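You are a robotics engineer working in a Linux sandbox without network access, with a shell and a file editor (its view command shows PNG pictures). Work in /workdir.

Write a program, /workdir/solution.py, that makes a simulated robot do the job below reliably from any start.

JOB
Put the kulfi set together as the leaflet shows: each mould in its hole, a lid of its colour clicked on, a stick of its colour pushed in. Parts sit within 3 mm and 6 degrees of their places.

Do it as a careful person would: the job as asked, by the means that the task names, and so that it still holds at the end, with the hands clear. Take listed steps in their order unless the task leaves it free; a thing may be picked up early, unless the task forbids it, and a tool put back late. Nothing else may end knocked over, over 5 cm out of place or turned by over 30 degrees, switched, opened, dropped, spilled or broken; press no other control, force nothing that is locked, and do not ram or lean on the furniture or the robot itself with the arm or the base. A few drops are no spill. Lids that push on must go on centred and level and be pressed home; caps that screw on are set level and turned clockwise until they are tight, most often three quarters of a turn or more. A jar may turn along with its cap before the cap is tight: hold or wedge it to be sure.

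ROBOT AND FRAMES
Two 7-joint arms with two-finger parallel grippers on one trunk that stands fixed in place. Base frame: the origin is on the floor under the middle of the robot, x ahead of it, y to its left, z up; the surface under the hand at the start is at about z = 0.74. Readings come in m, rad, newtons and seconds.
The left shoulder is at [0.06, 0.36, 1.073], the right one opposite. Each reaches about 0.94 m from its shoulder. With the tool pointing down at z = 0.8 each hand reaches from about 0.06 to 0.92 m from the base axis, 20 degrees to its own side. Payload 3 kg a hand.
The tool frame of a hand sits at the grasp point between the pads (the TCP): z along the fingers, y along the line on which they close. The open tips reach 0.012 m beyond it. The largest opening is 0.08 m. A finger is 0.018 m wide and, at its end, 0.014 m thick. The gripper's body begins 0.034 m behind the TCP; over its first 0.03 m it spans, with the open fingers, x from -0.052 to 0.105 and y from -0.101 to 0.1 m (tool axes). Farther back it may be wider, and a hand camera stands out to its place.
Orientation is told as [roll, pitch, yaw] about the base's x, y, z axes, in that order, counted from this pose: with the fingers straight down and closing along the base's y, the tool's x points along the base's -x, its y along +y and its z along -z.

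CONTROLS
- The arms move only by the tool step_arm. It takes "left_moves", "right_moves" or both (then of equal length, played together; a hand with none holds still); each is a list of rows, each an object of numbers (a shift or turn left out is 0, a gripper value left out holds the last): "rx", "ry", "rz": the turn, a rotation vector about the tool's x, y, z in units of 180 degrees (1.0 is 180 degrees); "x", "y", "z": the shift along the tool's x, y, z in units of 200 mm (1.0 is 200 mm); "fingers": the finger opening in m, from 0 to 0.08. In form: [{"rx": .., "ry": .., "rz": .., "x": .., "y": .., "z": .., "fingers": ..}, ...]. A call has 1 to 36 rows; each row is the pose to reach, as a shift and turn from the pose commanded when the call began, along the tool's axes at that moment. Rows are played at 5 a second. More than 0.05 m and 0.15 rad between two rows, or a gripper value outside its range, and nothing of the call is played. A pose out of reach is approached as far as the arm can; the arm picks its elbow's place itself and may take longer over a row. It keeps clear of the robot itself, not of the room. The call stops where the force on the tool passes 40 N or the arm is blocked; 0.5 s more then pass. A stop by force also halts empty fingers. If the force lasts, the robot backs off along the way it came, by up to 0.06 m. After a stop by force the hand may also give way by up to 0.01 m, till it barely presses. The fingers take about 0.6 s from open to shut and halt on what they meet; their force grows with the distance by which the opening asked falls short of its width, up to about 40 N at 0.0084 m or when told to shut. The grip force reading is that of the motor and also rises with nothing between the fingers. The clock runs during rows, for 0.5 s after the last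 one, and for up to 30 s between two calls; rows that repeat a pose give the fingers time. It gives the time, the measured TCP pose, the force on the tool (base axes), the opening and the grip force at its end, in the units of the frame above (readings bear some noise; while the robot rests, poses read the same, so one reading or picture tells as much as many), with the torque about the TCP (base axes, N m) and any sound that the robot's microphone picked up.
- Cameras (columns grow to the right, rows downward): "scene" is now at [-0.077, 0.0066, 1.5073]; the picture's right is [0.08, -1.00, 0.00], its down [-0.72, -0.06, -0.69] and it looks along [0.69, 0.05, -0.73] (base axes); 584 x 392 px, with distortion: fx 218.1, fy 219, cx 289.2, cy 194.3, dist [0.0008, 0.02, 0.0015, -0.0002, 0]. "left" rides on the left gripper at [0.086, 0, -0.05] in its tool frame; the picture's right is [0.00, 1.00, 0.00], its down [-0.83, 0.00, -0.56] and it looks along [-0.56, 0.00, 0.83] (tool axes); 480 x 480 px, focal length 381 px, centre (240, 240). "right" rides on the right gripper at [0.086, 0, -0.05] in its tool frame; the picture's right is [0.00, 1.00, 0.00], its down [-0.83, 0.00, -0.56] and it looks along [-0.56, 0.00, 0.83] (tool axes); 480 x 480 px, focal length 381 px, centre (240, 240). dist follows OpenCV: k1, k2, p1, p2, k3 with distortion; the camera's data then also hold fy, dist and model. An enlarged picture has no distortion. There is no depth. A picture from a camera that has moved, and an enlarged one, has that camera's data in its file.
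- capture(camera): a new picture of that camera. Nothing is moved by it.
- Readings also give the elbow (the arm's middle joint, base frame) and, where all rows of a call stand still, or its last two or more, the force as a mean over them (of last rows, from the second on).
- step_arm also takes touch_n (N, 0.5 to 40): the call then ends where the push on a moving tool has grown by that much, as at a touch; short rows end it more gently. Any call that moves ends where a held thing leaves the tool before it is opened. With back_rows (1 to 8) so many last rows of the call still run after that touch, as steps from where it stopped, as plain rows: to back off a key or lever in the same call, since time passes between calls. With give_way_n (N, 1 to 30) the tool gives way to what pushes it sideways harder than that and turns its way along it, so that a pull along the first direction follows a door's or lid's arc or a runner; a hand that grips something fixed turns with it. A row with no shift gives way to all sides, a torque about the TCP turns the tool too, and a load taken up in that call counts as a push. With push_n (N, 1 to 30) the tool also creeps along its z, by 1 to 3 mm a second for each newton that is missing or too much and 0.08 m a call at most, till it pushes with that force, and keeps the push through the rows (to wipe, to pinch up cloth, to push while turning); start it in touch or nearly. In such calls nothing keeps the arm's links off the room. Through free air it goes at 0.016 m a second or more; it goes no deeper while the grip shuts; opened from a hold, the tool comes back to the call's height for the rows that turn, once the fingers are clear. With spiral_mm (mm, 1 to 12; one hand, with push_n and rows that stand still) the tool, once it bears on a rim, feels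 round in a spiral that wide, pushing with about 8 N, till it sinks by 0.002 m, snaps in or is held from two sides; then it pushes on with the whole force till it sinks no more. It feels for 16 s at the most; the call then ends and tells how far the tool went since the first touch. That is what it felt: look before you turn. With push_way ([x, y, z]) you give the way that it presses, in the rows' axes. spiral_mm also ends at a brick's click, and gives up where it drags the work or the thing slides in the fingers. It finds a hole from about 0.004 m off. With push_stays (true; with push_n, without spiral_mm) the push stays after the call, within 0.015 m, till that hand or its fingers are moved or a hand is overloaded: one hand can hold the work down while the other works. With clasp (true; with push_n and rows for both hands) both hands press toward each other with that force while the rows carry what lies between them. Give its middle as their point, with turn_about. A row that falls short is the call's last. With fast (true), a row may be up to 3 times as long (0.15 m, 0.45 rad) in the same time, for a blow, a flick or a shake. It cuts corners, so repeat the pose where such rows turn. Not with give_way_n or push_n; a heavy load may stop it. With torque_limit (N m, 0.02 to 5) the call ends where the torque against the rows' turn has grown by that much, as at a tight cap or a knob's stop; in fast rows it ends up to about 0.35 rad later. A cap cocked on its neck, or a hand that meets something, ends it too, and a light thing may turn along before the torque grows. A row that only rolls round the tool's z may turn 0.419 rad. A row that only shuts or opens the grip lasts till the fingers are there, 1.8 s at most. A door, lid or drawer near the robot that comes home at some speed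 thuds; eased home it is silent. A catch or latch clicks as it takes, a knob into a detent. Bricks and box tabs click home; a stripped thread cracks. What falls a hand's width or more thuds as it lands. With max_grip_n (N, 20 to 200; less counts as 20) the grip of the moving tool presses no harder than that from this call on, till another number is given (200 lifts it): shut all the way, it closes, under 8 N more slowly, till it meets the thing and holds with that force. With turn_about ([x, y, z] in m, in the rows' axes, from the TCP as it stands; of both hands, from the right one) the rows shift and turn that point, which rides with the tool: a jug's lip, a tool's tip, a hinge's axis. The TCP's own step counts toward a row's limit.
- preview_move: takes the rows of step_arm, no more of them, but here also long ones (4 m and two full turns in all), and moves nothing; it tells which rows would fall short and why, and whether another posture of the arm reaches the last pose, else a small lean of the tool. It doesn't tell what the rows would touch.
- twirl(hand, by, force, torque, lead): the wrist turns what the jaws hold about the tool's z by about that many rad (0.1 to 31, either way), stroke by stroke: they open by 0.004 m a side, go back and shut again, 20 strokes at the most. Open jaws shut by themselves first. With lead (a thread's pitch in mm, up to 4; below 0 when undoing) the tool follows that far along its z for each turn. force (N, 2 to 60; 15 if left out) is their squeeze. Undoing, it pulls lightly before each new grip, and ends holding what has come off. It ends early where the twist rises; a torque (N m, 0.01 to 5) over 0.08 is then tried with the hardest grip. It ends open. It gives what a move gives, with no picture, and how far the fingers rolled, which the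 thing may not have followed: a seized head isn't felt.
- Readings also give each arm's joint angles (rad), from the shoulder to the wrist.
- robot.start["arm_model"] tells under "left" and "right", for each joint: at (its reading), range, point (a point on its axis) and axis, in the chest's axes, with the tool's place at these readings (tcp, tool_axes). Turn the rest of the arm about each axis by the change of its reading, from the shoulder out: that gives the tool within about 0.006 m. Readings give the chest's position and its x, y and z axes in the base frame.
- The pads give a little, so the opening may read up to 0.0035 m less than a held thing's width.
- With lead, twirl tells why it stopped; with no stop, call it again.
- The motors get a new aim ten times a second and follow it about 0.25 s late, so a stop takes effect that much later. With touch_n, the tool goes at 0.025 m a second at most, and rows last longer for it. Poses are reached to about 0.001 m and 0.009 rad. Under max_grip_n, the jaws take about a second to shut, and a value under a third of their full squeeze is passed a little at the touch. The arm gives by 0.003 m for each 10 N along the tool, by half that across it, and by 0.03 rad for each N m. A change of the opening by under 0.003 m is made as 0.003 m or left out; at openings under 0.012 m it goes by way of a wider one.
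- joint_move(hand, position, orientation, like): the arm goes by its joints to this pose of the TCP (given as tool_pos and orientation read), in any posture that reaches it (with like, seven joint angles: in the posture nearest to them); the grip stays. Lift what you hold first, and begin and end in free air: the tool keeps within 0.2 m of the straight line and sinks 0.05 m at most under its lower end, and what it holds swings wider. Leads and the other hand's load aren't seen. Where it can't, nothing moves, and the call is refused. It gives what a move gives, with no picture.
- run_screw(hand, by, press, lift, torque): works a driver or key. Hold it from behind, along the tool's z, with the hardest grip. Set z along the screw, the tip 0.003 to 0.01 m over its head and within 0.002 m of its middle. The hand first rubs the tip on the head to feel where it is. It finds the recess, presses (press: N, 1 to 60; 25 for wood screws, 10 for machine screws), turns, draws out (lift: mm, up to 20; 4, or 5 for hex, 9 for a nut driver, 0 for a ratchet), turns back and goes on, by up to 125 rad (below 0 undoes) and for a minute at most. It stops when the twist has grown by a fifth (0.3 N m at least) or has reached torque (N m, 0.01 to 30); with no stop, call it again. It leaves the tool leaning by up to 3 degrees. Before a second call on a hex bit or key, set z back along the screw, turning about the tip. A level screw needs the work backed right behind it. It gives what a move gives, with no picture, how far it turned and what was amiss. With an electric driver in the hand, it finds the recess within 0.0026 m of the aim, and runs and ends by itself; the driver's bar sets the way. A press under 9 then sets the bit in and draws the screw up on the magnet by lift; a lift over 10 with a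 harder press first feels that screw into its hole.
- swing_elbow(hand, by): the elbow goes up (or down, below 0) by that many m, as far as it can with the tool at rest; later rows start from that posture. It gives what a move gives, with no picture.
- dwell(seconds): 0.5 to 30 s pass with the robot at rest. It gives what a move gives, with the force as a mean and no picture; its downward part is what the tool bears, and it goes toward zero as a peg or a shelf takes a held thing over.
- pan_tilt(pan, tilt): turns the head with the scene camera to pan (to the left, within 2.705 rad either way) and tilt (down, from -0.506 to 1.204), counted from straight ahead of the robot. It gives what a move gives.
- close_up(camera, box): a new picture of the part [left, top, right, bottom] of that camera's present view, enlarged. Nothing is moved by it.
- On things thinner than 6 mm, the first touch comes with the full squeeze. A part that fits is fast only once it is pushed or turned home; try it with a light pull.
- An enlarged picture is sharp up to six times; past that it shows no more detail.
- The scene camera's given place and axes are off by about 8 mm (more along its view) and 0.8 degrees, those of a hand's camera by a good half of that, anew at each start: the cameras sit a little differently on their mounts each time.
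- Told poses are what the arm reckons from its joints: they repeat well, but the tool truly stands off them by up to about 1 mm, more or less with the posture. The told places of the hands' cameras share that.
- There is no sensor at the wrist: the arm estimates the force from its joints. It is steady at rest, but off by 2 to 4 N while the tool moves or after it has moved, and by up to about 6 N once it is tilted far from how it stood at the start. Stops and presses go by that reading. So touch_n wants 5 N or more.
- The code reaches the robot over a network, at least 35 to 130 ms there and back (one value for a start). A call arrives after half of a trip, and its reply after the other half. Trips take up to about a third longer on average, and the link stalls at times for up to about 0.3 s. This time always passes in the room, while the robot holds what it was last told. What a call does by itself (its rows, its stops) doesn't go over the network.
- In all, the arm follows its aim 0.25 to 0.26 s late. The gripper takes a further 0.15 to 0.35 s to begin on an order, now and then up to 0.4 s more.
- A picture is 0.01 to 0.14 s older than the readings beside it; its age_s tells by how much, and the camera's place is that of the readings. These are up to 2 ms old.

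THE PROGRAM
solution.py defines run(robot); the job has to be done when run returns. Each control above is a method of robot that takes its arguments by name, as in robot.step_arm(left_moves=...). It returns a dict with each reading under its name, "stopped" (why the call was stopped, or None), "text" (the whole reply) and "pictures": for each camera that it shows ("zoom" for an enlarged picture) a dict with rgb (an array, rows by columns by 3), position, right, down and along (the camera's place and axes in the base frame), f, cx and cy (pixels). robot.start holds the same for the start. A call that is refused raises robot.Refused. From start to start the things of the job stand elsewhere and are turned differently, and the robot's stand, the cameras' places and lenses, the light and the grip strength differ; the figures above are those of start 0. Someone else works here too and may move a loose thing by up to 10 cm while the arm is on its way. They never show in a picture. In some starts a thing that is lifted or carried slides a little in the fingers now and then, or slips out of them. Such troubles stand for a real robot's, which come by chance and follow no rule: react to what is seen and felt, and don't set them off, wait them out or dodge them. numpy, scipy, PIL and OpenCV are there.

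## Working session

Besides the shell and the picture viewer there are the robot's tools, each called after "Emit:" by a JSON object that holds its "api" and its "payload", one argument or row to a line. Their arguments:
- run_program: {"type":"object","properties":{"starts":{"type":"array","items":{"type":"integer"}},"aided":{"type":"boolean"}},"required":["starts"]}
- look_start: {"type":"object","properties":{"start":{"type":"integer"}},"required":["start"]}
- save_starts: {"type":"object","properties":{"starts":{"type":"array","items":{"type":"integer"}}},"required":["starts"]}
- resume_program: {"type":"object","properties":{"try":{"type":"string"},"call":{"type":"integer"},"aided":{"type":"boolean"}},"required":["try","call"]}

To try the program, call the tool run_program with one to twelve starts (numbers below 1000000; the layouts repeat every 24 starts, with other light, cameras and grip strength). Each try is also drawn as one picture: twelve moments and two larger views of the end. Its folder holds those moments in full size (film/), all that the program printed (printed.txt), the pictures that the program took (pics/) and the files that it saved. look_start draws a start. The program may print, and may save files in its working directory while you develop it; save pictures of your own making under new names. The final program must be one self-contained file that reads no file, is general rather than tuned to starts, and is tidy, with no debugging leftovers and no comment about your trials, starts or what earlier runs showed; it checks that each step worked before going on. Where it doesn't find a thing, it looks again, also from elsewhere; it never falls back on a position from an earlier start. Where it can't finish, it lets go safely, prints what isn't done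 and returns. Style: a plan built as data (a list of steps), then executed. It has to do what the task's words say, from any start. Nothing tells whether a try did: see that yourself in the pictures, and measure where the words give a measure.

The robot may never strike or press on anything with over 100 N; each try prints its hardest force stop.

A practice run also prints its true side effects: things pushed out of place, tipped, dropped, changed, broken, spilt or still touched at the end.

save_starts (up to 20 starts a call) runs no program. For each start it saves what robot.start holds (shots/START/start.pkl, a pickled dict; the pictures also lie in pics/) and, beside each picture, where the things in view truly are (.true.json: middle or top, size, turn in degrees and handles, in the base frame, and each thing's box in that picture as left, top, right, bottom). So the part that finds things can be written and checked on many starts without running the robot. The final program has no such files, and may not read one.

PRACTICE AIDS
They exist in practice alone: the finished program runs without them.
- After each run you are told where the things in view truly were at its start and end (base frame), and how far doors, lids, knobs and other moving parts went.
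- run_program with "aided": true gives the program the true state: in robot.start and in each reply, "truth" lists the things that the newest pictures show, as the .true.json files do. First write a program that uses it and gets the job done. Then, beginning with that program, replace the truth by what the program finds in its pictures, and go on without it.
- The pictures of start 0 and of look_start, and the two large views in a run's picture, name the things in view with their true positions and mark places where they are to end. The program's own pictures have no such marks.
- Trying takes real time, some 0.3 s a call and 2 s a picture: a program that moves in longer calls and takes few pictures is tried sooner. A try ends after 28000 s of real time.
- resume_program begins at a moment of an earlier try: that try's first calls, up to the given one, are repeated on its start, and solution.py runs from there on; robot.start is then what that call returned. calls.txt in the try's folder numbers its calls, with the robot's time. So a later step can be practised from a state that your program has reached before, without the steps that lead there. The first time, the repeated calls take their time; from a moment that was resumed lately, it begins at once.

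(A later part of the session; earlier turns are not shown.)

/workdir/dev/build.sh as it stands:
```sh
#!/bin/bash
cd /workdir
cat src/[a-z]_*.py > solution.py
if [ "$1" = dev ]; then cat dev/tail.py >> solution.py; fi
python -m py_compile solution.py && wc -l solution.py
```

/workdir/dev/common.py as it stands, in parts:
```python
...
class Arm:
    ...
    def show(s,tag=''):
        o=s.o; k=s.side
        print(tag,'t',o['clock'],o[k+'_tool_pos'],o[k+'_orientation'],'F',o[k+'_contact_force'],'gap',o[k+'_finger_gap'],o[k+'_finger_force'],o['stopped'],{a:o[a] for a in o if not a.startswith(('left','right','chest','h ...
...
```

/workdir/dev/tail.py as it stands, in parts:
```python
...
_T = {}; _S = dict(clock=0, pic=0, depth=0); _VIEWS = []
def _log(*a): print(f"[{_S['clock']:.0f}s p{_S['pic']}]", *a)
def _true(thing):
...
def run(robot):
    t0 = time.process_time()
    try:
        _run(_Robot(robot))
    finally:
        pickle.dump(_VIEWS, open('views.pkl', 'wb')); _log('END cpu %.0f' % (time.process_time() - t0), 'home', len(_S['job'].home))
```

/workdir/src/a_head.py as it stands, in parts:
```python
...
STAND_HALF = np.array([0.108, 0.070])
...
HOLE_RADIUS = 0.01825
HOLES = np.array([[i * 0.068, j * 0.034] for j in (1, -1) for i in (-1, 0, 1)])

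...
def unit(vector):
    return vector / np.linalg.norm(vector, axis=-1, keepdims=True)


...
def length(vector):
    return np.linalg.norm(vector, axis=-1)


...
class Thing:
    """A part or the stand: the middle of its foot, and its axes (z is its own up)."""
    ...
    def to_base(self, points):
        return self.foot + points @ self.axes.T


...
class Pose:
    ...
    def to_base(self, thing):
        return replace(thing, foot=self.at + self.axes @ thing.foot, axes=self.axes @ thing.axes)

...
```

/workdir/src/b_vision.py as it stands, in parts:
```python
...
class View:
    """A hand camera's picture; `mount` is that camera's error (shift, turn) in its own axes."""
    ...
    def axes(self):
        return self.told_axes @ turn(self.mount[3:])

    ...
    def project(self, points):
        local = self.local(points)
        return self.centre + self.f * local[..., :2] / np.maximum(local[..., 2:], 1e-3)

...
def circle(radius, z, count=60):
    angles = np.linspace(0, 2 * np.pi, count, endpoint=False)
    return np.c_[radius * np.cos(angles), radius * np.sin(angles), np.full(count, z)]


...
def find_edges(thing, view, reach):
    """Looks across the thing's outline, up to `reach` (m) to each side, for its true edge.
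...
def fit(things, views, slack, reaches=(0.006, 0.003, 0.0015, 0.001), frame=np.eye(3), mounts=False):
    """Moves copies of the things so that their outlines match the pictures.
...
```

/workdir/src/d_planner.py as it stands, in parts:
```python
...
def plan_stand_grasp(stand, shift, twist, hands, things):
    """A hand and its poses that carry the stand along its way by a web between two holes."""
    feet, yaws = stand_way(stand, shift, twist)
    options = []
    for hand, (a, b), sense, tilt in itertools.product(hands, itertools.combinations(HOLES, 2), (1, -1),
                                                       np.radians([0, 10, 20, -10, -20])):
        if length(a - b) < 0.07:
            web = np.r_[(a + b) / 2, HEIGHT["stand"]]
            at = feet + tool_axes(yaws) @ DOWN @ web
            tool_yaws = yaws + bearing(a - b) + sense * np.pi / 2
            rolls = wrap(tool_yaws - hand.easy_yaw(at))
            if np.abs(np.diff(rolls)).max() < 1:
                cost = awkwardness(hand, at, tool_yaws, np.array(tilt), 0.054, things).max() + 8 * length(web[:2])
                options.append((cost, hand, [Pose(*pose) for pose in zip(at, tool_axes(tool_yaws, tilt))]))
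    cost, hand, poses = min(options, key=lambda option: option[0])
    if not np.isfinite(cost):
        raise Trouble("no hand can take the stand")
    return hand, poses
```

```bash
cd /workdir && cut -c1-170 runs/009_start0/printed.txt | grep -v "sight" | head -130
```

```text
[82s p22] LEARNT ['red', 'yellow', 'green', 'blue', 'pink', 'purple'] [[0.0, -0.9, -3.8, -5.7, 6.1, 2.5], [1.5, -1.0, -4.2, -10.3, -2.7, -3.1]]
[82s p22]    sup [0.84, 0.8, 0.0, 0.75, 0.75, 0.64, 0.8, 0.76, 0.94, 0.96, 0.8, 0.96, 0.96, 0.91, 0.89, 0.86, 0.85, 0.83, 0.83, 0.83, 0.68]
[82s p22] STAND [726.7 124.4 740. ] -15 shift [-60. -60.   0.] twist -40 []
[112s p24]    stop touch 7.0 heard None z 0.7904 F [-0.4, -1.8, -5.1] gap 0.0332
[114s p25] PICK green mould left cost 0.00 at [549.7 480.7 740. ] lean 0 yaw -30 tilt -0 -> [733.1  28.3 748. ] yaw -70 tilt -0
[129s p29]    load sup 0.69 moved 5.8 foot [-4.5  1.2 75.5] axis [ 0.1 -0.9] err[ 0.4 -0.4 -1. ]
[133s p30]    load sup 0.59 moved 1.2 foot [-5.6  1.5 75.9] axis [ 0.4 -1.2] err[ 0.1 -2.2 -1. ]
[133s p30]    seat: stand sup 0.71 err[-0.6  0.1 -0. ] off [0. 0. 0.]
[139s p31]    stop touch 7.0 heard None z 0.8225 F [0.0, -1.9, -0.2] gap 0.0386
[141s p31]    stop touch 10 heard None z 0.8225 F [-0.8, -2.4, -0.2] gap 0.0388
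[143s p31] PICK yellow mould left cost 0.00 at [625.7 464.  740. ] lean 0 yaw -30 tilt -0 -> [694.1  83.7 748. ] yaw -70 tilt -0
[156s p35]    load sup 0.67 moved 1.3 foot [-0.3  0.4 72.5] axis [-0.6 -0.4] err[-0.1 -0.8 -1.2]
[160s p36]    load sup 0.61 moved 0.9 foot [-1.2  0.8 72.7] axis [-0.3 -0.6] err[-0.4 -0.9 -1.1]
[160s p36]    seat: stand sup 0.73 err[-1.1  0.1 -0. ] off [0. 0. 0.]
[166s p37]    stop touch 7.0 heard None z 0.8196 F [-0.2, -1.2, -0.3] gap 0.0391
[168s p37]    stop touch 10 heard None z 0.8196 F [0.0, 0.0, -0.6] gap 0.0391
[171s p37] PICK red mould left cost 0.00 at [815.3 291.2 740. ] lean 0 yaw -50 tilt -0 -> [652.8 141.2 748. ] yaw -70 tilt -0
[182s p41]    load sup 0.81 moved 2.1 foot [-0.5  0.1 73.7] axis [-0.5 -0.1] err[-0.2  0.1 -0.5]
[185s p42]    load sup 0.66 moved 0.9 foot [-1.4  0.4 73.9] axis [-0.2 -0.3] err[-0.2 -1.1 -1.3]
[185s p42]    seat: stand sup 0.75 err[-2.6  2.  -0. ] off [0. 0. 0.]
[190s p43]    stop touch 7.0 heard None z 0.8208 F [1.0, -1.2, 1.1] gap 0.0398
[192s p43]    stop touch 10 heard None z 0.8208 F [0.3, -2.5, 1.9] gap 0.0398
[194s p43] PICK purple mould left cost 0.00 at [777.8 381.6 740. ] lean 0 yaw -40 tilt -0 -> [675.6  -7.1 748. ] yaw -100 tilt -0
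[206s p47]    load sup 0.72 moved 2.6 foot [-1.6 -0.1 73.7] axis [0.1 0.1] err[-0. -1. -1.]
[209s p48]    load sup 0.53 moved 1.0 foot [-1.6 -0.1 74.7] axis [-0.7  0. ] err[-1.5 -1.3 -2.6]
[209s p48]    seat: stand sup 0.70 err[-1.2  0.1 -0. ] off [0. 0. 0.]
[216s p49]    stop touch 7.0 heard None z 0.8207 F [-0.2, -0.4, 2.4] gap 0.0394
[218s p49]    stop touch 10 heard None z 0.8207 F [-0.4, -3.0, 2.1] gap 0.0392
[220s p49] PICK pink mould left cost 0.01 at [566.6 326.5 740. ] lean 0 yaw -70 tilt -0 -> [637.3  46.2 748. ] yaw -100 tilt -0
[232s p53]    load sup 0.91 moved 1.6 foot [-1.  -0.1 73.1] axis [-0.2  0.1] err[-1.  -0.4 -1.3]
[235s p54]    load sup 0.79 moved 0.9 foot [-1.4 -0.1 74. ] axis [-0.7 -0. ] err[-1.6 -0.5 -2.3]
[235s p54]    seat: stand sup 0.64 err[-0.5 -0.1 -0. ] off [0. 0. 0.]
[241s p55]    stop touch 7.0 heard None z 0.8205 F [-1.9, -0.1, -0.3] gap 0.0394
[243s p55]    stop touch 10 heard None z 0.8204 F [-2.2, -0.8, -0.1] gap 0.0394
[245s p55] PICK blue mould left cost 0.01 at [725.6 267.4 740. ] lean 0 yaw -50 tilt -0 -> [597.2 102.4 748. ] yaw -100 tilt -0
[257s p59]    load sup 0.84 moved 1.7 foot [-1.6 -0.3 73.3] axis [-0.1  0.2] err[-0.1 -0.9 -1.3]
[260s p60]    load sup 0.57 moved 1.4 foot [-3.  -0.7 73.5] axis [0.5 0.5] err[-1.8 -1.2 -1. ]
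[260s p60]    seat: stand sup 0.55 err[-1.   0.5 -0. ] off [0. 0. 0.]
[267s p61]    stop touch 7.0 heard None z 0.8204 F [-0.3, 0.2, -0.4] gap 0.0398
[268s p61]    stop touch 10 heard None z 0.8204 F [0.4, 1.0, 0.5] gap 0.0398
[271s p61] PICK green lid right cost 0.40 at [ 779.7 -274.6  740. ] lean 0 yaw 50 tilt 5 -> [731.3  32.2 820. ] yaw 80 tilt 5
[291s p65]    load sup 0.87 moved 0.6 foot [ 2.6 -0.2 14.7] axis [-5.2 -0.3] err[-1.  -1.3  0.6]
[294s p66]    load sup 0.81 moved 0.4 foot [ 2.3 -0.2 14.9] axis [-5.  -0.2] err[-0.5 -1.1  0.2]
[294s p66]    seat: stand sup 0.65 err[ 1.3 -3.8 -0. ] off [-0.7  1.1  0. ]
[298s p67]    stop touch 7.0 heard None z 0.8358 F [1.3, 0.7, 0.4] gap 0.0479
[302s p67]    stop touch 26 heard snap z 0.8343 F [-1.2, -1.3, 3.4] gap 0.0478
[304s p67] PICK yellow lid left cost 0.37 at [ 500.6 -180.   740. ] lean 0 yaw -100 tilt -0 -> [694.  83. 820.] yaw -90 tilt -0
fit the yellow lid: the yellow lid is not where it was
[320s p69] FIND AGAIN
[353s p79]    found [('white leaflet', 0.0), ('green mould', 0.0), ('yellow mould', 0.0), ('red mould', 0.0), ('purple mould', 0.0), ('pink mould', 0.0), ('blue mould', 0
[353s p79] PICK yellow lid left cost 0.37 at [ 543.7 -225.6  740. ] lean 0 yaw -100 tilt -0 -> [692.7  86.7 820. ] yaw -90 tilt -0
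[374s p83]    load sup 0.59 moved 0.7 foot [-0.7 -0.1 14.4] axis [-0.2  0.6] err[-1.3 -0.4 -0.5]
[377s p84]    load sup 0.78 moved 0.3 foot [-0.4 -0.  14.2] axis [-0.5  0.6] err[-1.4 -0.9 -1. ]
[377s p84]    seat: stand sup 0.70 err[ 2.2  2.  -0. ] off [-3.1 -1.1  0. ]
[382s p85]    stop touch 7.0 heard None z 0.8349 F [-1.6, -1.5, 1.2] gap 0.0491
[386s p85]    stop touch 26 heard snap z 0.8330 F [-2.0, -0.1, 2.7] gap 0.0492
[388s p85] PICK red lid right cost 0.40 at [ 648.6 -173.9  740. ] lean 0 yaw 60 tilt 5 -> [654.9 144.  820. ] yaw 90 tilt 5
[408s p89]    load sup 0.90 moved 0.3 foot [ 1.3 -0.1 14.2] axis [-5.4 -0.3] err[-1.1 -1.6  0.2]
[411s p90]    load sup 0.89 moved 0.2 foot [ 1.2 -0.2 14.3] axis [-5.4 -0.2] err[-0.4 -1.4  0.2]
[411s p90]    seat: stand sup 0.46 err[-0.5 -1.7 -0. ] off [-0.4  2.5  0. ]
[415s p91]    stop touch 7.0 heard None z 0.8350 F [0.3, -0.3, -1.2] gap 0.049
[419s p91]    stop touch 26 heard snap z 0.8335 F [0.3, 0.3, 0.5] gap 0.049
[421s p91] PICK purple lid right cost 0.37 at [ 526.1 -297.3  740. ] lean 0 yaw 50 tilt -0 -> [677.1  -9.7 820. ] yaw 70 tilt -0
[435s p95]    load sup 0.88 moved 0.3 foot [ 1.3 -0.3 13. ] axis [-0.1 -0. ] 
[439s p96]    load sup 0.87 moved 0.3 foot [ 1.1 -0.2 13.2] axis [0.1 0.1] 
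[439s p96]    seat: stand sup 0.59 err[ 1.1 -3.1 -0. ] off [-2.1 -0.6  0. ]
[443s p97]    stop touch 7.0 heard None z 0.8340 F [0.7, -1.0, -1.4] gap 0.0484
[447s p97]    stop touch 26 heard snap z 0.8300 F [-0.8, -1.2, 1.6] gap 0.0479
[449s p97] PICK pink lid right cost 0.37 at [579.8 -97.3 740. ] lean 0 yaw 70 tilt -0 -> [638.6  43.9 820. ] yaw 80 tilt -0
[462s p101]    load sup 0.78 moved 0.5 foot [ 0.7 -0.2 13. ] axis [-0.5 -0.3] 
[464s p102]    load sup 0.92 moved 0.1 foot [ 0.6 -0.1 13. ] axis [-0.5 -0.3] 
[464s p102]    seat: stand sup 0.56 err[-1.5 -3.2 -0. ] off [0.8 1.3 0. ]
[468s p103]    stop touch 7.0 heard None z 0.8341 F [1.1, -1.0, -1.0] gap 0.0488
[471s p103]    stop touch 26 heard snap z 0.8306 F [0.3, -0.1, 1.3] gap 0.0486
[473s p103] PICK blue lid right cost 0.37 at [ 730.5 -112.   740. ] lean 0 yaw 90 tilt -0 -> [596.5  99.6 820. ] yaw 80 tilt -0
[487s p107]    load sup 0.90 moved 0.5 foot [ 1.4 -0.1 13.1] axis [-0.3 -0.5] 
[490s p108]    load sup 0.86 moved 0.2 foot [ 1.2 -0.1 13.2] axis [-0.4 -0.2] 
[490s p108]    seat: stand sup 0.53 err[-1.5 -3.1 -0. ] off [-0.1  2.   0. ]
[495s p109]    stop touch 7.0 heard None z 0.8341 F [-0.4, 0.0, -0.1] gap 0.0479
[498s p109]    stop touch 26 heard snap z 0.8325 F [0.1, -0.4, 1.6] gap 0.0479
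[500s p109] PICK green stick left cost 0.65 at [505.2  62.6 745. ] lean 2 yaw -80 tilt -0 -> [730.4  27.8 780. ] yaw -70 tilt -0
[518s p113]    load sup 0.91 moved 2.1 foot [ 1.7  0.6 77.8] axis [-2.2 -0.6] err[-0.6 -1.1 -2. ]
[521s p114]    load sup 0.91 moved 0.1 foot [ 1.7  0.5 77.9] axis [-2.2 -0.4] err[-0.1 -2.  -1.3]
[521s p114]    seat: stand sup 0.47 err[-1.1 -0.1 -0. ] off [ 2.4 -0.7  0. ]
[528s p115]    stop touch 7.0 heard None z 0.8564 F [-0.1, -0.3, 0.9] gap 0.0121
[530s p115]    stop touch 14 heard None z 0.8566 F [-1.6, -2.7, 1.3] gap 0.0121
[532s p115] PICK yellow stick left cost 0.65 at [490.4 243.5 745. ] lean 2 yaw -60 tilt -0 -> [692.5  86.8 780. ] yaw -70 tilt -0
[544s p119]    load sup 0.91 moved 2.1 foot [ 0.6  0.4 76.4] axis [-0.7 -0.3] err[-0.3 -0.  -0.8]
[547s p120]    load sup 0.90 moved 0.2 foot [ 0.7  0.3 76.4] axis [-1.  -0.3] err[-0.6 -0.1 -0.3]
[547s p120]    seat: stand sup 0.47 err[-1.3 -0.1 -0. ] off [0.8 0.4 0. ]
[554s p121]    stop touch 7.0 heard None z 0.8558 F [-1.0, 0.4, 1.9] gap 0.0121
[556s p121]    stop touch 14 heard None z 0.8558 F [0.0, 0.6, 1.0] gap 0.0121
[559s p121] PICK red stick left cost 0.65 at [501. 109. 745.] lean 2 yaw -70 tilt -0 -> [652.6 142.  780. ] yaw -70 tilt -0
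[571s p125]    load sup 0.89 moved 2.2 foot [ 0.9  0.8 78.1] axis [-1.5 -0.7] err[-0.2 -1.  -1.7]
[573s p126]    load sup 0.90 moved 1.2 foot [ 1.5  0.3 77.2] axis [-1.2 -0.2] err[-0.4 -0.3 -0.9]
[573s p126]    seat: stand sup 0.57 err[-2.8  2.  -0. ] off [ 0.5 -0.7  0. ]
[580s p127]    stop touch 7.0 heard None z 0.8567 F [-0.6, -0.8, 0.3] gap 0.0119
[582s p127]    stop touch 14 heard None z 0.8567 F [-0.8, 0.0, 2.1] gap 0.0118
[584s p127] PICK purple stick right cost 0.65 at [493.4 197.8 745. ] lean 1 yaw 100 tilt -0 -> [675.3  -6.  780. ] yaw 70 tilt -0
[602s p131]    load sup 0.70 moved 7.5 foot [-3.4 -0.4 82.9] axis [2.  0.2] err[-0.1 -0.4  2.3]
[605s p132]    load sup 0.92 moved 3.7 foot [-1.3 -0.3 85.9] axis [0.7 0.1] err[ 0.1 -2.1  0.7]
[605s p132]    seat: stand sup 0.62 err[-0.5 -1.7 -0. ] off [-0.3 -1.6  0. ]
[612s p133]    stop touch 7.0 heard None z 0.8659 F [-0.4, -1.7, -0.9] gap 0.0119
[615s p133]    stop touch 14 heard None z 0.8657 F [1.5, 0.1, -0.5] gap 0.0119
[617s p133] PICK pink stick left cost 0.65 at [508.   17.7 745. ] lean 2 yaw -80 tilt -0 -> [637.9  45.5 780. ] yaw -70 tilt -0
[635s p137]    load sup 0.91 moved 2.8 foot [ 0.8  0.6 76.7] axis [-1.3 -0.5] err[-1.1 -0.9 -1.2]
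[638s p138]    load sup 0.91 moved 0.2 foot [ 0.7  0.5 76.9] axis [-1.4 -0.5] err[-0.2 -0.8 -0.6]
[638s p138]    seat: stand sup 0.47 err[-1.2  0.1 -0. ] off [-1.  -0.2  0. ]
[645s p139]    stop touch 7.0 heard None z 0.8559 F [-1.8, -0.2, 0.6] gap 0.0121
[647s p139]    stop touch 14 heard None z 0.8560 F [-1.2, 0.0, 1.1] gap 0.0121
[649s p139] PICK blue stick left cost 0.65 at [497.6 152.4 745. ] lean 1 yaw -70 tilt -0 -> [597.5 102.5 780. ] yaw -70 tilt -0
[661s p143]    load sup 0.91 moved 2.2 foot [ 1.4  0.7 76.4] axis [-0.9 -0.6] err[-0.7 -0.3 -0.5]
[663s p144]    load sup 0.91 moved 1.0 foot [ 0.8  0.6 77.2] axis [-1.2 -0.6] err[-0.2 -0.8 -1.4]
[663s p144]    seat: stand sup 0.55 err[-3.   2.3 -0. ] off [ 0.  -1.7  0. ]
[671s p145]    stop touch 7.0 heard None z 0.8562 F [-0.3, -0.7, 2.8] gap 0.012
[673s p145]    stop touch 14 heard None z 0.8561 F [0.6, -1.4, 2.3] gap 0.012
[680s p145] END cpu 32 home 18
```

View /workdir/runs/009_start0/film.png

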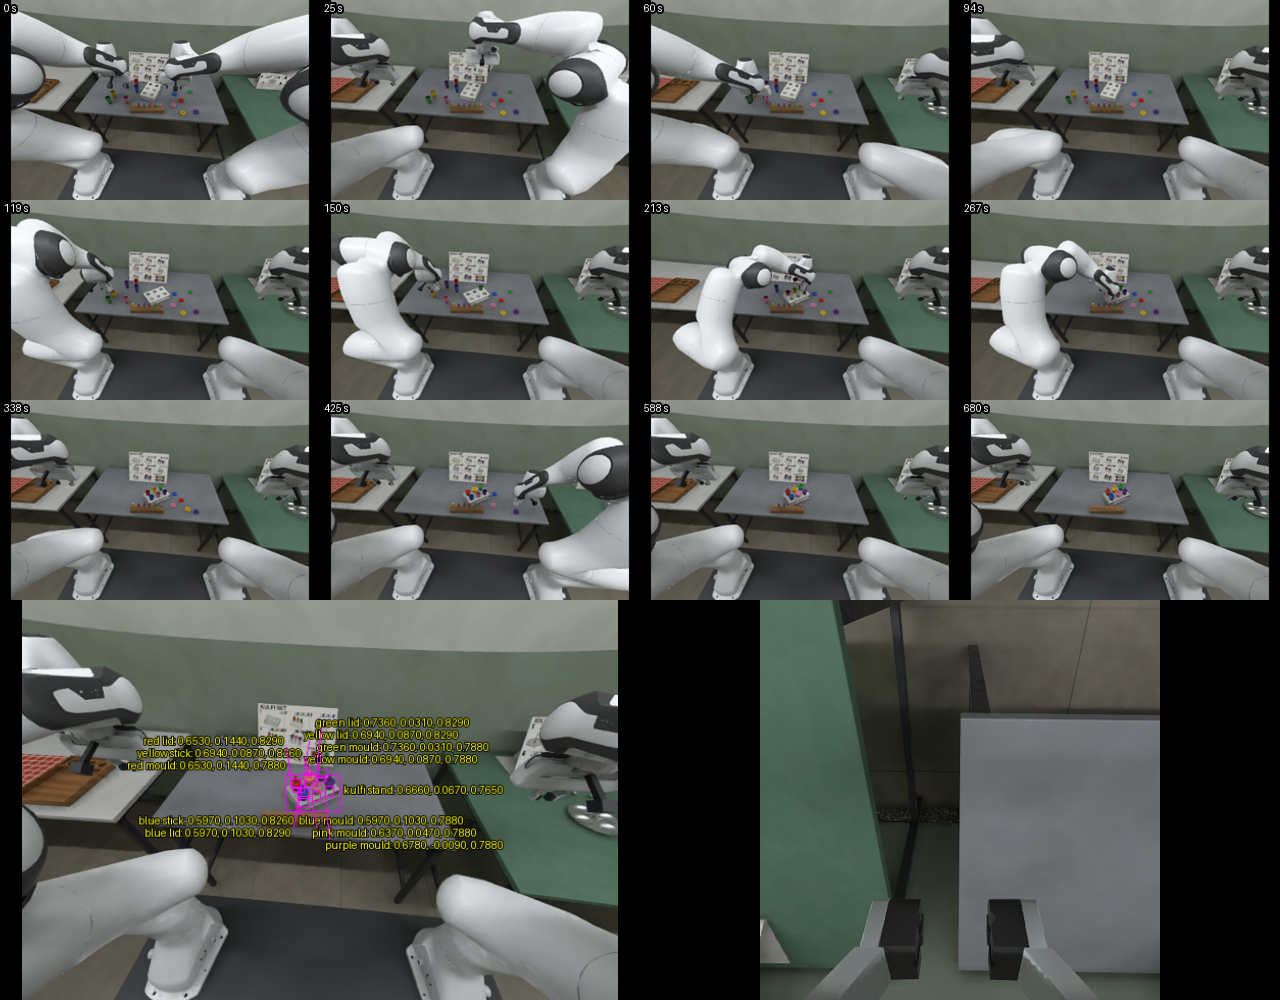

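```bash
cd /workdir && ls runs/009_start0/pics | sed -n '1,12p'; ls runs/009_start0/pics | wc -l; cat runs/009_start0/pics/$(ls runs/009_start0/pics | grep json | sed -n 5p) | head -c 600; du -sh runs/009_start0; df -h . | tail -1
```

```text
000_left.json
000_left.png
000_right.json
000_right.png
000_scene.json
000_scene.png
004_left.json
004_left.png
006_left.json
006_left.png
009_left.json
009_left.png
296
{"position": [0.5998, 0.1202, 1.2095], "right": [-0.1726, 0.985, -0.0021], "down": [0.9237, 0.1626, 0.3468], "along": [0.3419, 0.0579, -0.938], "f": 381.4, "cx": 240.0, "cy": 240.0, "age_s": 0.022}45M	runs/009_start0
/dev/vda        252G  1.7G   80G   3% /
```

```bash
cd /workdir && cat > dev/lib.py <<'EOF'
import sys,pickle,time,glob,json,os
exec(''.join(open(f).read() for f in sorted(glob.glob('/workdir/src/[a-z]_*.py'))))
np.set_printoptions(precision=2,suppress=True,linewidth=170)
class Run:
    def __init__(s,name):
        s.dir=glob.glob(f'/workdir/runs/{name}*')[0]
        s.V=pickle.load(open(s.dir+'/views.pkl','rb'))
        s.files=[f for f in sorted(glob.glob(s.dir+'/pics/*.png'),key=lambda f:int(os.path.basename(f).split('_')[0])) if not os.path.basename(f).startswith('000_')]
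    def view(s,n,mount=None):
        e=s.V[n-1]; f=s.files[n-1]; p=json.load(open(f[:-3]+'json')); p['rgb']=cv2.imread(f)[...,::-1]
        return View(p,(e['mount'].copy() if mount is None else mount),e['gap'])
    def mounts(s): return {e['side']:e['mount'].copy() for e in s.V}
    def things(s,n): return {t.name:t for t in (Thing(**d) for d in s.V[n-1]['things'])}
    def load(s,n): return s.V[n-1]['load'] and Thing(**s.V[n-1]['load'])
    def truth(s,n): return s.V[n-1]['truth']
def overlay(v,things,scale=1,reach=0.001,tag=''):
    im=cv2.resize(np.uint8(np.clip(v.rgb*110,0,255))[...,::-1],None,fx=scale,fy=scale,interpolation=cv2.INTER_CUBIC).copy()
    for t in things:
        if t.kind in('rack','leaflet'): continue
        P,n,o,ok=find_edges(t,v,reach)
        if len(P)==0: continue
        for p,k in zip(v.project(P),ok):
            cv2.circle(im,tuple(np.int32(np.round((p+0.5)*scale-0.5))),1,(255,255,0) if k else (0,0,255),-1)
    im=im[::-1,::-1].copy(); cv2.putText(im,str(tag),(5,im.shape[0]-8),0,0.6,(0,255,255),1)
    return im
def sheet(ims,n=3,name='v'):
    ims=list(ims)
    while len(ims)%n: ims.append(np.zeros_like(ims[0]))
    cv2.imwrite(f'/workdir/dev/{name}.png',np.vstack([np.hstack(ims[i:i+n]) for i in range(0,len(ims),n)]))
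EOF
cat > dev/show.py <<'EOF'
exec(open('/workdir/dev/lib.py').read())
r=Run(sys.argv[1]); plain='-p' in sys.argv; ns=[int(a) for a in sys.argv[2:] if a!='-p']; ims=[]
for n in ns:
    v=r.view(n); th=list(r.things(n).values())+([v.tool.to_base(r.load(n))] if r.load(n) else [])
    ims.append(overlay(v,[] if plain else th,tag=n))
sheet(ims,min(3,len(ims)))
EOF
cat > dev/t6.py <<'EOF'
exec(open('/workdir/dev/lib.py').read())
r=Run('009'); M=r.mounts()
for ns in ((23,24),(25,30),(1,2,6,7)):
    vs=[r.view(n,M[r.V[n-1]['side']]) for n in ns]
    st=r.things(max(ns[-1],23))['white stand']; st=fit([st],vs,resting)[0]
    for k,h in enumerate(list(HOLES)+['x+','x-','y+','y-']):
        A=[];b=[]
        for v in vs:
            P,n,o,ok=find_edges(st,v,0.004); P,n,o=P[ok],n[ok],o[ok]; loc=(P-st.foot)@st.axes
            J=np.stack([np.sum((v.project(P+st.axes[:,i]*1e-3)-v.project(P))*n,1) for i in (0,1)],1)
            if k<6:
                m=np.abs(length(loc[:,:2]-h)-HOLE_RADIUS)<1e-4; rad=unit(loc[:,:2]-h)
                A+=list(np.c_[J,np.sum(J*rad,1)][m]); b+=list(o[m])
            else:
                i='xy'.index(h[0]); sg=1 if h[1]=='+' else -1; m=np.abs(loc[:,i]-sg*STAND_HALF[i])<1e-4
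                A+=list(J[m][:,[i]]*sg); b+=list(o[m])
        if len(b)>12:
            A=np.array(A);b=np.array(b);w=np.ones(len(b))
            for _ in range(6): x=np.linalg.lstsq(A*w[:,None],b*w,rcond=None)[0]; w=1/np.sqrt(1+((b-A@x)/0.5)**2)
            print(ns,h,len(b),x,np.median(np.abs(b-A@x)).round(2))
EOF
python dev/t6.py; python dev/show.py 009 23 24 30 66 114 144
```

```text
(23, 24) [-0.07  0.03] 18 [-1.57  0.88  0.54] 0.15
(23, 24) [0.   0.03] 34 [-0.01  0.74  0.43] 0.23
(23, 24) [0.07 0.03] 27 [1.89 0.78 0.29] 0.27
(23, 24) [-0.07 -0.03] 18 [-1.55 -0.88  0.51] 0.1
(23, 24) [ 0.   -0.03] 32 [ 0.06 -0.83  0.45] 0.25
(23, 24) [ 0.07 -0.03] 27 [ 1.85 -0.82  0.27] 0.24
(23, 24) x+ 26 [0.45] 0.12
(23, 24) y+ 32 [-0.11] 0.09
(23, 24) y- 31 [-0.12] 0.13
(25, 30) [0.   0.03] 31 [0.33 0.88 0.77] 0.18
(25, 30) [0.07 0.03] 33 [2.11 0.79 0.58] 0.16
(25, 30) [ 0.   -0.03] 34 [ 0.09 -1.03  0.71] 0.13
(25, 30) [ 0.07 -0.03] 34 [ 1.89 -1.06  0.55] 0.11
(25, 30) x+ 55 [-0.02] 0.11
(25, 30) y+ 42 [-0.21] 0.26
(25, 30) y- 41 [-0.04] 0.15
(1, 2, 6, 7) [-0.07  0.03] 64 [-2.24  0.72  0.37] 0.14
(1, 2, 6, 7) [0.   0.03] 71 [-0.18  0.76  0.53] 0.15
(1, 2, 6, 7) [0.07 0.03] 71 [1.92 0.84 0.48] 0.14
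(1, 2, 6, 7) [-0.07 -0.03] 69 [-2.2  -1.31  0.42] 0.21
(1, 2, 6, 7) [ 0.   -0.03] 68 [ 0.08 -1.18  0.71] 0.23
(1, 2, 6, 7) [ 0.07 -0.03] 71 [ 2.18 -1.1   0.63] 0.24
(1, 2, 6, 7) x+ 120 [0.22] 0.17
(1, 2, 6, 7) x- 18 [0.81] 0.03
(1, 2, 6, 7) y+ 94 [0.] 0.36
(1, 2, 6, 7) y- 30 [-0.2] 0.06
```

View /workdir/dev/v.png

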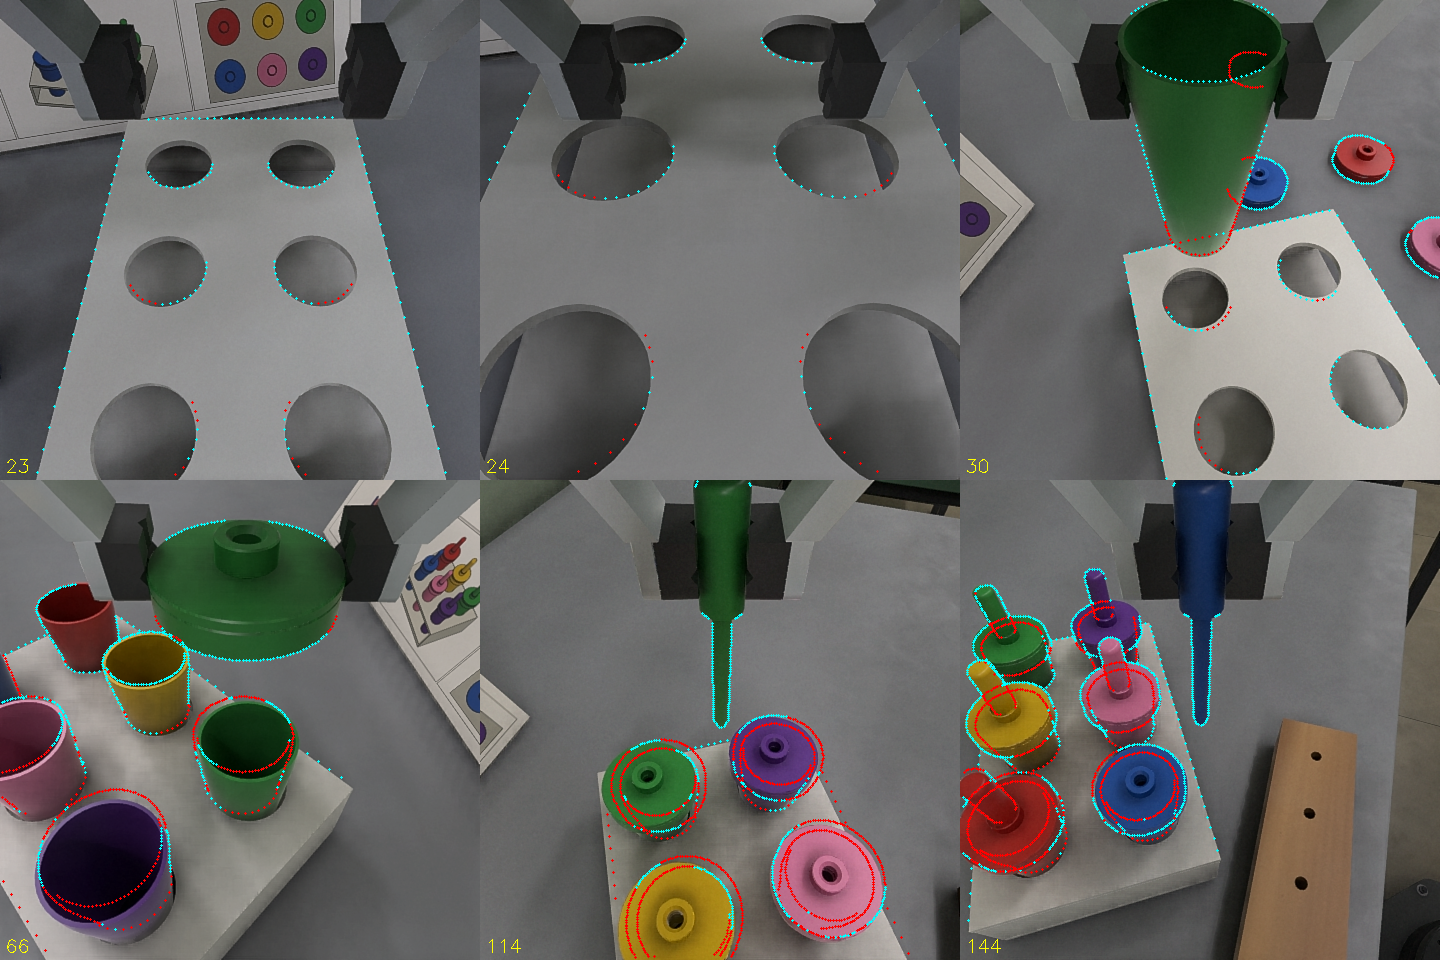

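```bash
cd /workdir && sed -i 's/^HOLE_RADIUS = .*/HOLE_RADIUS = 0.0187/; s/\[\[i \* 0.068, j \* 0.034\]/[[i * 0.070, j * 0.035]/' src/a_head.py && sed -i 's/length(a - b) < 0.07:/length(a - b) < 0.08:/; s/0\.054/STAND_OPENING/g' src/d_planner.py src/e_job.py && sed -i 's/^TILTS = /STAND_OPENING = 0.055                                           # a finger in each of two holes\nTILTS = /' src/d_planner.py && python - <<'EOF'
p='dev/tail.py'; s=open(p).read()
s=s.replace('''def _log(*a): print(f"[{_S['clock']:.0f}s p{_S['pic']}]", *a)''','''import builtins
_LINES = []
def _log(*a): _LINES.append(" ".join(map(str, (f"[{_S['clock']:.0f}s p{_S['pic']}]", *a))))
def print(*a): _log('!!', *a); builtins.print(_LINES[-1][:150])''')
s=s.replace('''_log('END cpu %.0f' % (time.process_time() - t0), 'home', len(_S['job'].home))''','''print('END cpu %.0f' % (time.process_time() - t0), 'home', len(_S['job'].home))
        open('log.txt', 'w').write("\\n".join(_LINES) + "\\n")''')
open(p,'w').write(s)
EOF
dev/build.sh dev
```

```text
1399 solution.py
```

Emit:
{"api": "run_program", "payload": {
  "starts": [1,2,3,4,5,6],
  "aided": true
}}

```text
start 1: the program ran to its end; ended at 419 s after 277 calls; force stops 0; side effects: kulfi lid pink is still touched; picture: runs/010_start1/film.png
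truly, at the start (base frame, m): kulfi stand middle [0.806, 0.02, 0.765], turned 165.0 degrees; red mould middle [0.67, 0.276, 0.78], turned -94.0 degrees; red stick middle [0.575, -0.042, 0.791], turned -98.0 degrees; yellow mould middle [0.649, 0.208, 0.78], turned -179.0 degrees; yellow stick middle [0.595, 0.091, 0.791], turned -98.0 degrees; green mould middle [0.765, 0.189, 0.78], turned 177.0 degrees; green stick middle [0.569, -0.087, 0.791], turned -98.0 degrees; blue mould middle [0.832, 0.336, 0.78], turned -3.0 degrees; blue stick middle [0.582, 0.002, 0.791], turned -98.0 degrees; pink mould middle [0.749, 0.368, 0.78], turned 34.0 degrees; pink stick middle [0.563, -0.131, 0.791], turned -98.0 degrees; purple mould middle [0.568, 0.277, 0.78], turned -96.0 degrees; purple stick middle [0.588, 0.047, 0.791], turned -98.0 degrees; red lid middle [0.897, -0.198, 0.749], turned 156.0 degrees; yellow lid middle [0.928, -0.325, 0.749], turned 140.0 degrees; green lid middle [0.679, -0.141, 0.749], turned -96.0 degrees
truly, at the end (base frame, m): kulfi stand middle [0.699, 0.006, 0.765], turned -104.0 degrees; red mould middle [0.75, 0.065, 0.788], turned -115.0 degrees; red stick middle [0.575, -0.042, 0.791], turned -98.0 degrees; yellow mould middle [0.732, -0.002, 0.788], turned 172.0 degrees; yellow stick middle [0.595, 0.091, 0.791], turned -98.0 degrees; green mould middle [0.717, -0.07, 0.788], turned 174.0 degrees; green stick middle [0.568, -0.087, 0.791], turned -98.0 degrees; blue mould middle [0.683, 0.082, 0.788], turned -22.0 degrees; blue stick middle [0.581, 0.002, 0.791], turned -98.0 degrees; pink mould middle [0.665, 0.015, 0.788], turned 5.0 degrees; pink stick middle [0.562, -0.131, 0.791], turned -98.0 degrees; purple mould middle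 [0.648, -0.052, 0.788], turned -115.0 degrees; purple stick middle [0.588, 0.047, 0.791], turned -98.0 degrees; red lid middle [0.75, 0.065, 0.829], turned -174.0 degrees; yellow lid middle [0.732, -0.002, 0.829], turned 79.0 degrees; green lid middle [0.717, -0.07, 0.829], turned -136.0 degrees
[419s p92] !! fit the pink lid: the stand is not where it was
[419s p92] !! not done: fit the pink lid
[419s p92] !! END cpu 22 home 10

start 2: the program ran to its end; ended at 596 s after 386 calls; force stops 0; side effects: kulfi stick yellow is still touched; picture: runs/010_start2/film.png
truly, at the start (base frame, m): kulfi stand middle [0.789, 0.126, 0.765], turned 97.0 degrees; red mould middle [0.663, 0.267, 0.78], turned -75.0 degrees; red stick middle [0.549, 0.011, 0.791], turned -90.0 degrees; yellow mould middle [0.615, 0.424, 0.78], turned -17.0 degrees; yellow stick middle [0.549, 0.146, 0.791], turned -90.0 degrees; green mould middle [0.616, 0.136, 0.78], turned 178.0 degrees; green stick middle [0.549, -0.034, 0.791], turned -90.0 degrees; blue mould middle [0.549, 0.293, 0.78], turned -52.0 degrees; blue stick middle [0.549, 0.056, 0.791], turned -90.0 degrees; pink mould middle [0.477, 0.078, 0.78], turned -174.0 degrees; pink stick middle [0.549, -0.079, 0.791], turned -90.0 degrees; purple mould middle [0.76, 0.3, 0.78], turned 7.0 degrees; purple stick middle [0.549, 0.101, 0.791], turned -90.0 degrees; red lid middle [0.666, -0.163, 0.749], turned -94.0 degrees; yellow lid middle [0.64, -0.237, 0.749], turned -98.0 degrees; green lid middle [0.861, -0.396, 0.749], turned 40.0 degrees
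truly, at the end (base frame, m): kulfi stand middle [0.699, 0.007, 0.765], turned 77.0 degrees; red mould middle [0.748, 0.068, 0.788], turned -96.0 degrees; red stick middle [0.548, 0.011, 0.791], turned -90.0 degrees; yellow mould middle [0.732, -0.001, 0.788], turned -46.0 degrees; yellow stick middle [0.701, 0.011, 0.938], turned -111.0 degrees; green mould middle [0.717, -0.068, 0.788], turned -130.0 degrees; green stick middle [0.717, -0.068, 0.826], turned -101.0 degrees; blue mould middle [0.681, 0.083, 0.788], turned -63.0 degrees; blue stick middle [0.549, 0.056, 0.791], turned -90.0 degrees; pink mould middle [0.665, 0.015, 0.788], turned 144.0 degrees; pink stick middle [0.548, -0.079, 0.791], turned -90.0 degrees; purple mould middle [0.648, -0.053, 0.788], turned -4.0 degrees; purple stick middle [0.548, 0.101, 0.791], turned -90.0 degrees; red lid middle [0.748, 0.068, 0.829], turned -135.0 degrees; yellow lid middle [0.732, -0.001, 0.829], turned -110.0 degrees; green lid middle [0.717, -0.068, 0.829], turned 94.0 degrees
[195s p39] !! fit the yellow mould: the yellow mould is not where it was
[596s p130] !! fit the yellow stick: the stand is not where it was
[596s p130] !! not done: fit the yellow stick
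[596s p130] !! END cpu 31 home 13

start 3: the program ran to its end; ended at 462 s after 304 calls; force stops 0; side effects: kulfi lid blue is still touched; picture: runs/010_start3/film.png
truly, at the start (base frame, m): kulfi stand middle [0.728, 0.043, 0.765], turned -23.0 degrees; red mould middle [0.721, 0.248, 0.78], turned -168.0 degrees; red stick middle [0.507, -0.035, 0.791], turned -98.0 degrees; yellow mould middle [0.642, 0.313, 0.78], turned -106.0 degrees; yellow stick middle [0.525, 0.099, 0.791], turned -98.0 degrees; green mould middle [0.847, 0.2, 0.78], turned -176.0 degrees; green stick middle [0.501, -0.08, 0.791], turned -98.0 degrees; blue mould middle [0.657, 0.449, 0.78], turned -99.0 degrees; blue stick middle [0.513, 0.01, 0.791], turned -98.0 degrees; pink mould middle [0.672, -0.131, 0.78], turned 97.0 degrees; pink stick middle [0.494, -0.124, 0.791], turned -98.0 degrees; purple mould middle [0.578, 0.193, 0.78], turned 86.0 degrees; purple stick middle [0.519, 0.054, 0.791], turned -98.0 degrees; red lid middle [0.848, -0.289, 0.749], turned 84.0 degrees; yellow lid middle [0.777, -0.143, 0.749], turned 131.0 degrees; green lid middle [0.61, -0.249, 0.749], turned 89.0 degrees
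truly, at the end (base frame, m): kulfi stand middle [0.682, 0.043, 0.765], turned -63.0 degrees; red mould middle [0.681, 0.121, 0.788], turned 172.0 degrees; red stick middle [0.507, -0.035, 0.791], turned -98.0 degrees; yellow mould middle [0.713, 0.058, 0.788], turned -127.0 degrees; yellow stick middle [0.525, 0.099, 0.791], turned -98.0 degrees; green mould middle [0.744, -0.003, 0.788], turned 143.0 degrees; green stick middle [0.501, -0.08, 0.791], turned -98.0 degrees; blue mould middle [0.619, 0.091, 0.788], turned -160.0 degrees; blue stick middle [0.513, 0.01, 0.791], turned -98.0 degrees; pink mould middle [0.65, 0.027, 0.788], turned 108.0 degrees; pink stick middle [0.494, -0.124, 0.791], turned -98.0 degrees; purple mould middle [0.683, -0.035, 0.788], turned 66.0 degrees; purple stick middle [0.519, 0.054, 0.791], turned -98.0 degrees; red lid middle [0.681, 0.121, 0.829], turned 133.0 degrees; yellow lid middle [0.713, 0.058, 0.829], turned 129.0 degrees; green lid middle [0.744, -0.003, 0.829], turned 98.0 degrees
[462s p100] !! fit the blue lid: the stand is not where it was
[462s p100] !! not done: fit the blue lid
[462s p100] !! END cpu 23 home 11

start 4: the program ran to its end; ended at 235 s after 127 calls; force stops 0; side effects: none; picture: runs/010_start4/film.png
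truly, at the start (base frame, m): kulfi stand middle [0.705, 0.05, 0.765], turned -90.0 degrees; red mould middle [0.796, 0.372, 0.78], turned -68.0 degrees; red stick middle [0.531, 0.009, 0.791], turned -109.0 degrees; yellow mould middle [0.668, 0.274, 0.78], turned -4.0 degrees; yellow stick middle [0.576, 0.136, 0.791], turned -109.0 degrees; green mould middle [0.653, 0.432, 0.78], turned -40.0 degrees; green stick middle [0.517, -0.034, 0.791], turned -109.0 degrees; blue mould middle [0.546, 0.369, 0.78], turned -64.0 degrees; blue stick middle [0.546, 0.051, 0.791], turned -109.0 degrees; pink mould middle [0.91, 0.275, 0.78], turned 68.0 degrees; pink stick middle [0.502, -0.076, 0.791], turned -109.0 degrees; purple mould middle [0.51, 0.261, 0.78], turned 171.0 degrees; purple stick middle [0.561, 0.094, 0.791], turned -109.0 degrees; red lid middle [0.737, -0.137, 0.749], turned -47.0 degrees; yellow lid middle [0.539, -0.293, 0.749], turned -8.0 degrees; green lid middle [0.52, -0.184, 0.749], turned -142.0 degrees
truly, at the end (base frame, m): kulfi stand middle [0.676, 0.02, 0.765], turned -100.0 degrees; red mould middle [0.796, 0.372, 0.78], turned -68.0 degrees; red stick middle [0.531, 0.009, 0.791], turned -109.0 degrees; yellow mould middle [0.668, 0.274, 0.78], turned -4.0 degrees; yellow stick middle [0.576, 0.136, 0.791], turned -109.0 degrees; green mould middle [0.653, 0.432, 0.78], turned -40.0 degrees; green stick middle [0.517, -0.034, 0.791], turned -109.0 degrees; blue mould middle [0.546, 0.369, 0.78], turned -64.0 degrees; blue stick middle [0.546, 0.051, 0.791], turned -109.0 degrees; pink mould middle [0.91, 0.275, 0.78], turned 68.0 degrees; pink stick middle [0.502, -0.076, 0.791], turned -109.0 degrees; purple mould middle [0.51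, 0.261, 0.78], turned 171.0 degrees; purple stick middle [0.561, 0.094, 0.791], turned -109.0 degrees; red lid middle [0.737, -0.137, 0.749], turned -47.0 degrees; yellow lid middle [0.539, -0.293, 0.749], turned -8.0 degrees; green lid middle [0.52, -0.184, 0.749], turned -142.0 degrees
[113s p25] !! clear the lids away from the stand: found no way to move the blue lid aside
[152s p35] !! clear the lids away from the stand: found no way to move the blue lid aside
[194s p45] !! clear the lids away from the stand: found no way to move the blue lid aside
[235s p55] !! not done: clear the lids away from the stand
[235s p55] !! END cpu 32 home 0

start 5: the program ran to its end; ended at 421 s after 297 calls; force stops 0; side effects: kulfi lid pink is still touched; picture: runs/010_start5/film.png
truly, at the start (base frame, m): kulfi stand middle [0.698, 0.034, 0.765], turned -160.0 degrees; red mould middle [0.663, 0.209, 0.78], turned -96.0 degrees; red stick middle [0.506, -0.028, 0.791], turned -93.0 degrees; yellow mould middle [0.52, 0.183, 0.78], turned 174.0 degrees; yellow stick middle [0.514, 0.107, 0.791], turned -93.0 degrees; green mould middle [0.489, 0.271, 0.78], turned 167.0 degrees; green stick middle [0.504, -0.073, 0.791], turned -93.0 degrees; blue mould middle [0.733, 0.313, 0.78], turned 76.0 degrees; blue stick middle [0.509, 0.017, 0.791], turned -93.0 degrees; pink mould middle [0.593, 0.378, 0.78], turned 99.0 degrees; pink stick middle [0.502, -0.118, 0.791], turned -93.0 degrees; purple mould middle [0.785, 0.216, 0.78], turned -19.0 degrees; purple stick middle [0.511, 0.062, 0.791], turned -93.0 degrees; red lid middle [0.718, -0.135, 0.749], turned -105.0 degrees; yellow lid middle [0.677, -0.272, 0.749], turned 120.0 degrees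; green lid middle [0.61, -0.138, 0.749], turned 88.0 degrees
truly, at the end (base frame, m): kulfi stand middle [0.667, 0.011, 0.765], turned 180.0 degrees; red mould middle [0.596, 0.047, 0.788], turned -88.0 degrees; red stick middle [0.506, -0.028, 0.791], turned -93.0 degrees; yellow mould middle [0.666, 0.046, 0.788], turned -164.0 degrees; yellow stick middle [0.514, 0.107, 0.791], turned -93.0 degrees; green mould middle [0.736, 0.046, 0.788], turned 156.0 degrees; green stick middle [0.504, -0.073, 0.791], turned -93.0 degrees; blue mould middle [0.597, -0.023, 0.788], turned 76.0 degrees; blue stick middle [0.509, 0.017, 0.791], turned -93.0 degrees; pink mould middle [0.666, -0.023, 0.788], turned 88.0 degrees; pink stick middle [0.502, -0.118, 0.791], turned -93.0 degrees; purple mould middle [0.736, -0.025, 0.788], turned -28.0 degrees; purple stick middle [0.511, 0.062, 0.791], turned -93.0 degrees; red lid middle [0.596, 0.047, 0.829], turned -123.0 degrees; yellow lid middle [0.666, 0.046, 0.829], turned 124.0 degrees; green lid middle [0.736, 0.046, 0.829], turned 28.0 degrees
[421s p99] !! fit the pink lid: the pink lid does not go in
[421s p99] !! not done: fit the pink lid
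[421s p99] !! END cpu 23 home 10

start 6: the program ran to its end; ended at 268 s after 137 calls; force stops 0; side effects: none; picture: runs/010_start6/film.png
truly, at the start (base frame, m): kulfi stand middle [0.792, -0.05, 0.765], turned 82.0 degrees; red mould middle [0.568, 0.315, 0.78], turned -6.0 degrees; red stick middle [0.514, 0.086, 0.791], turned -87.0 degrees; yellow mould middle [0.691, 0.296, 0.78], turned -30.0 degrees; yellow stick middle [0.508, 0.221, 0.791], turned -87.0 degrees; green mould middle [0.833, 0.11, 0.78], turned -171.0 degrees; green stick middle [0.516, 0.042, 0.791], turned -87.0 degrees; blue mould middle [0.688, 0.194, 0.78], turned 62.0 degrees; blue stick middle [0.512, 0.131, 0.791], turned -87.0 degrees; pink mould middle [0.644, 0.389, 0.78], turned 163.0 degrees; pink stick middle [0.519, -0.003, 0.791], turned -87.0 degrees; purple mould middle [0.567, 0.436, 0.78], turned 155.0 degrees; purple stick middle [0.51, 0.176, 0.791], turned -87.0 degrees; red lid middle [0.548, -0.335, 0.749], turned 14.0 degrees; yellow lid middle [0.769, -0.357, 0.749], turned 130.0 degrees; green lid middle [0.641, -0.294, 0.749], turned 162.0 degrees
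truly, at the end (base frame, m): kulfi stand middle [0.75, -0.132, 0.765], turned 82.0 degrees; red mould middle [0.568, 0.315, 0.78], turned -6.0 degrees; red stick middle [0.514, 0.086, 0.791], turned -87.0 degrees; yellow mould middle [0.691, 0.296, 0.78], turned -30.0 degrees; yellow stick middle [0.508, 0.221, 0.791], turned -87.0 degrees; green mould middle [0.833, 0.11, 0.78], turned -171.0 degrees; green stick middle [0.516, 0.042, 0.791], turned -87.0 degrees; blue mould middle [0.688, 0.194, 0.78], turned 62.0 degrees; blue stick middle [0.512, 0.131, 0.791], turned -87.0 degrees; pink mould middle [0.644, 0.389, 0.78], turned 163.0 degrees; pink stick middle [0.519, -0.003, 0.791], turned -87.0 degrees; purple mould middle [0.567, 0.436, 0.78], turned 155.0 degrees; purple stick middle [0.51, 0.176, 0.791], turned -87.0 degrees; red lid middle [0.548, -0.335, 0.749], turned 14.0 degrees; yellow lid middle [0.769, -0.357, 0.749], turned 130.0 degrees; green lid middle [0.641, -0.294, 0.749], turned 162.0 degrees
[103s p24] !! draw the stand into reach: the white stand is not where it was
[165s p37] !! draw the stand into reach: the pink lid is not where it was
[227s p50] !! draw the stand into reach: the pink lid is not where it was
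[268s p60] !! not done: draw the stand into reach
[268s p60] !! END cpu 38 home 0
```

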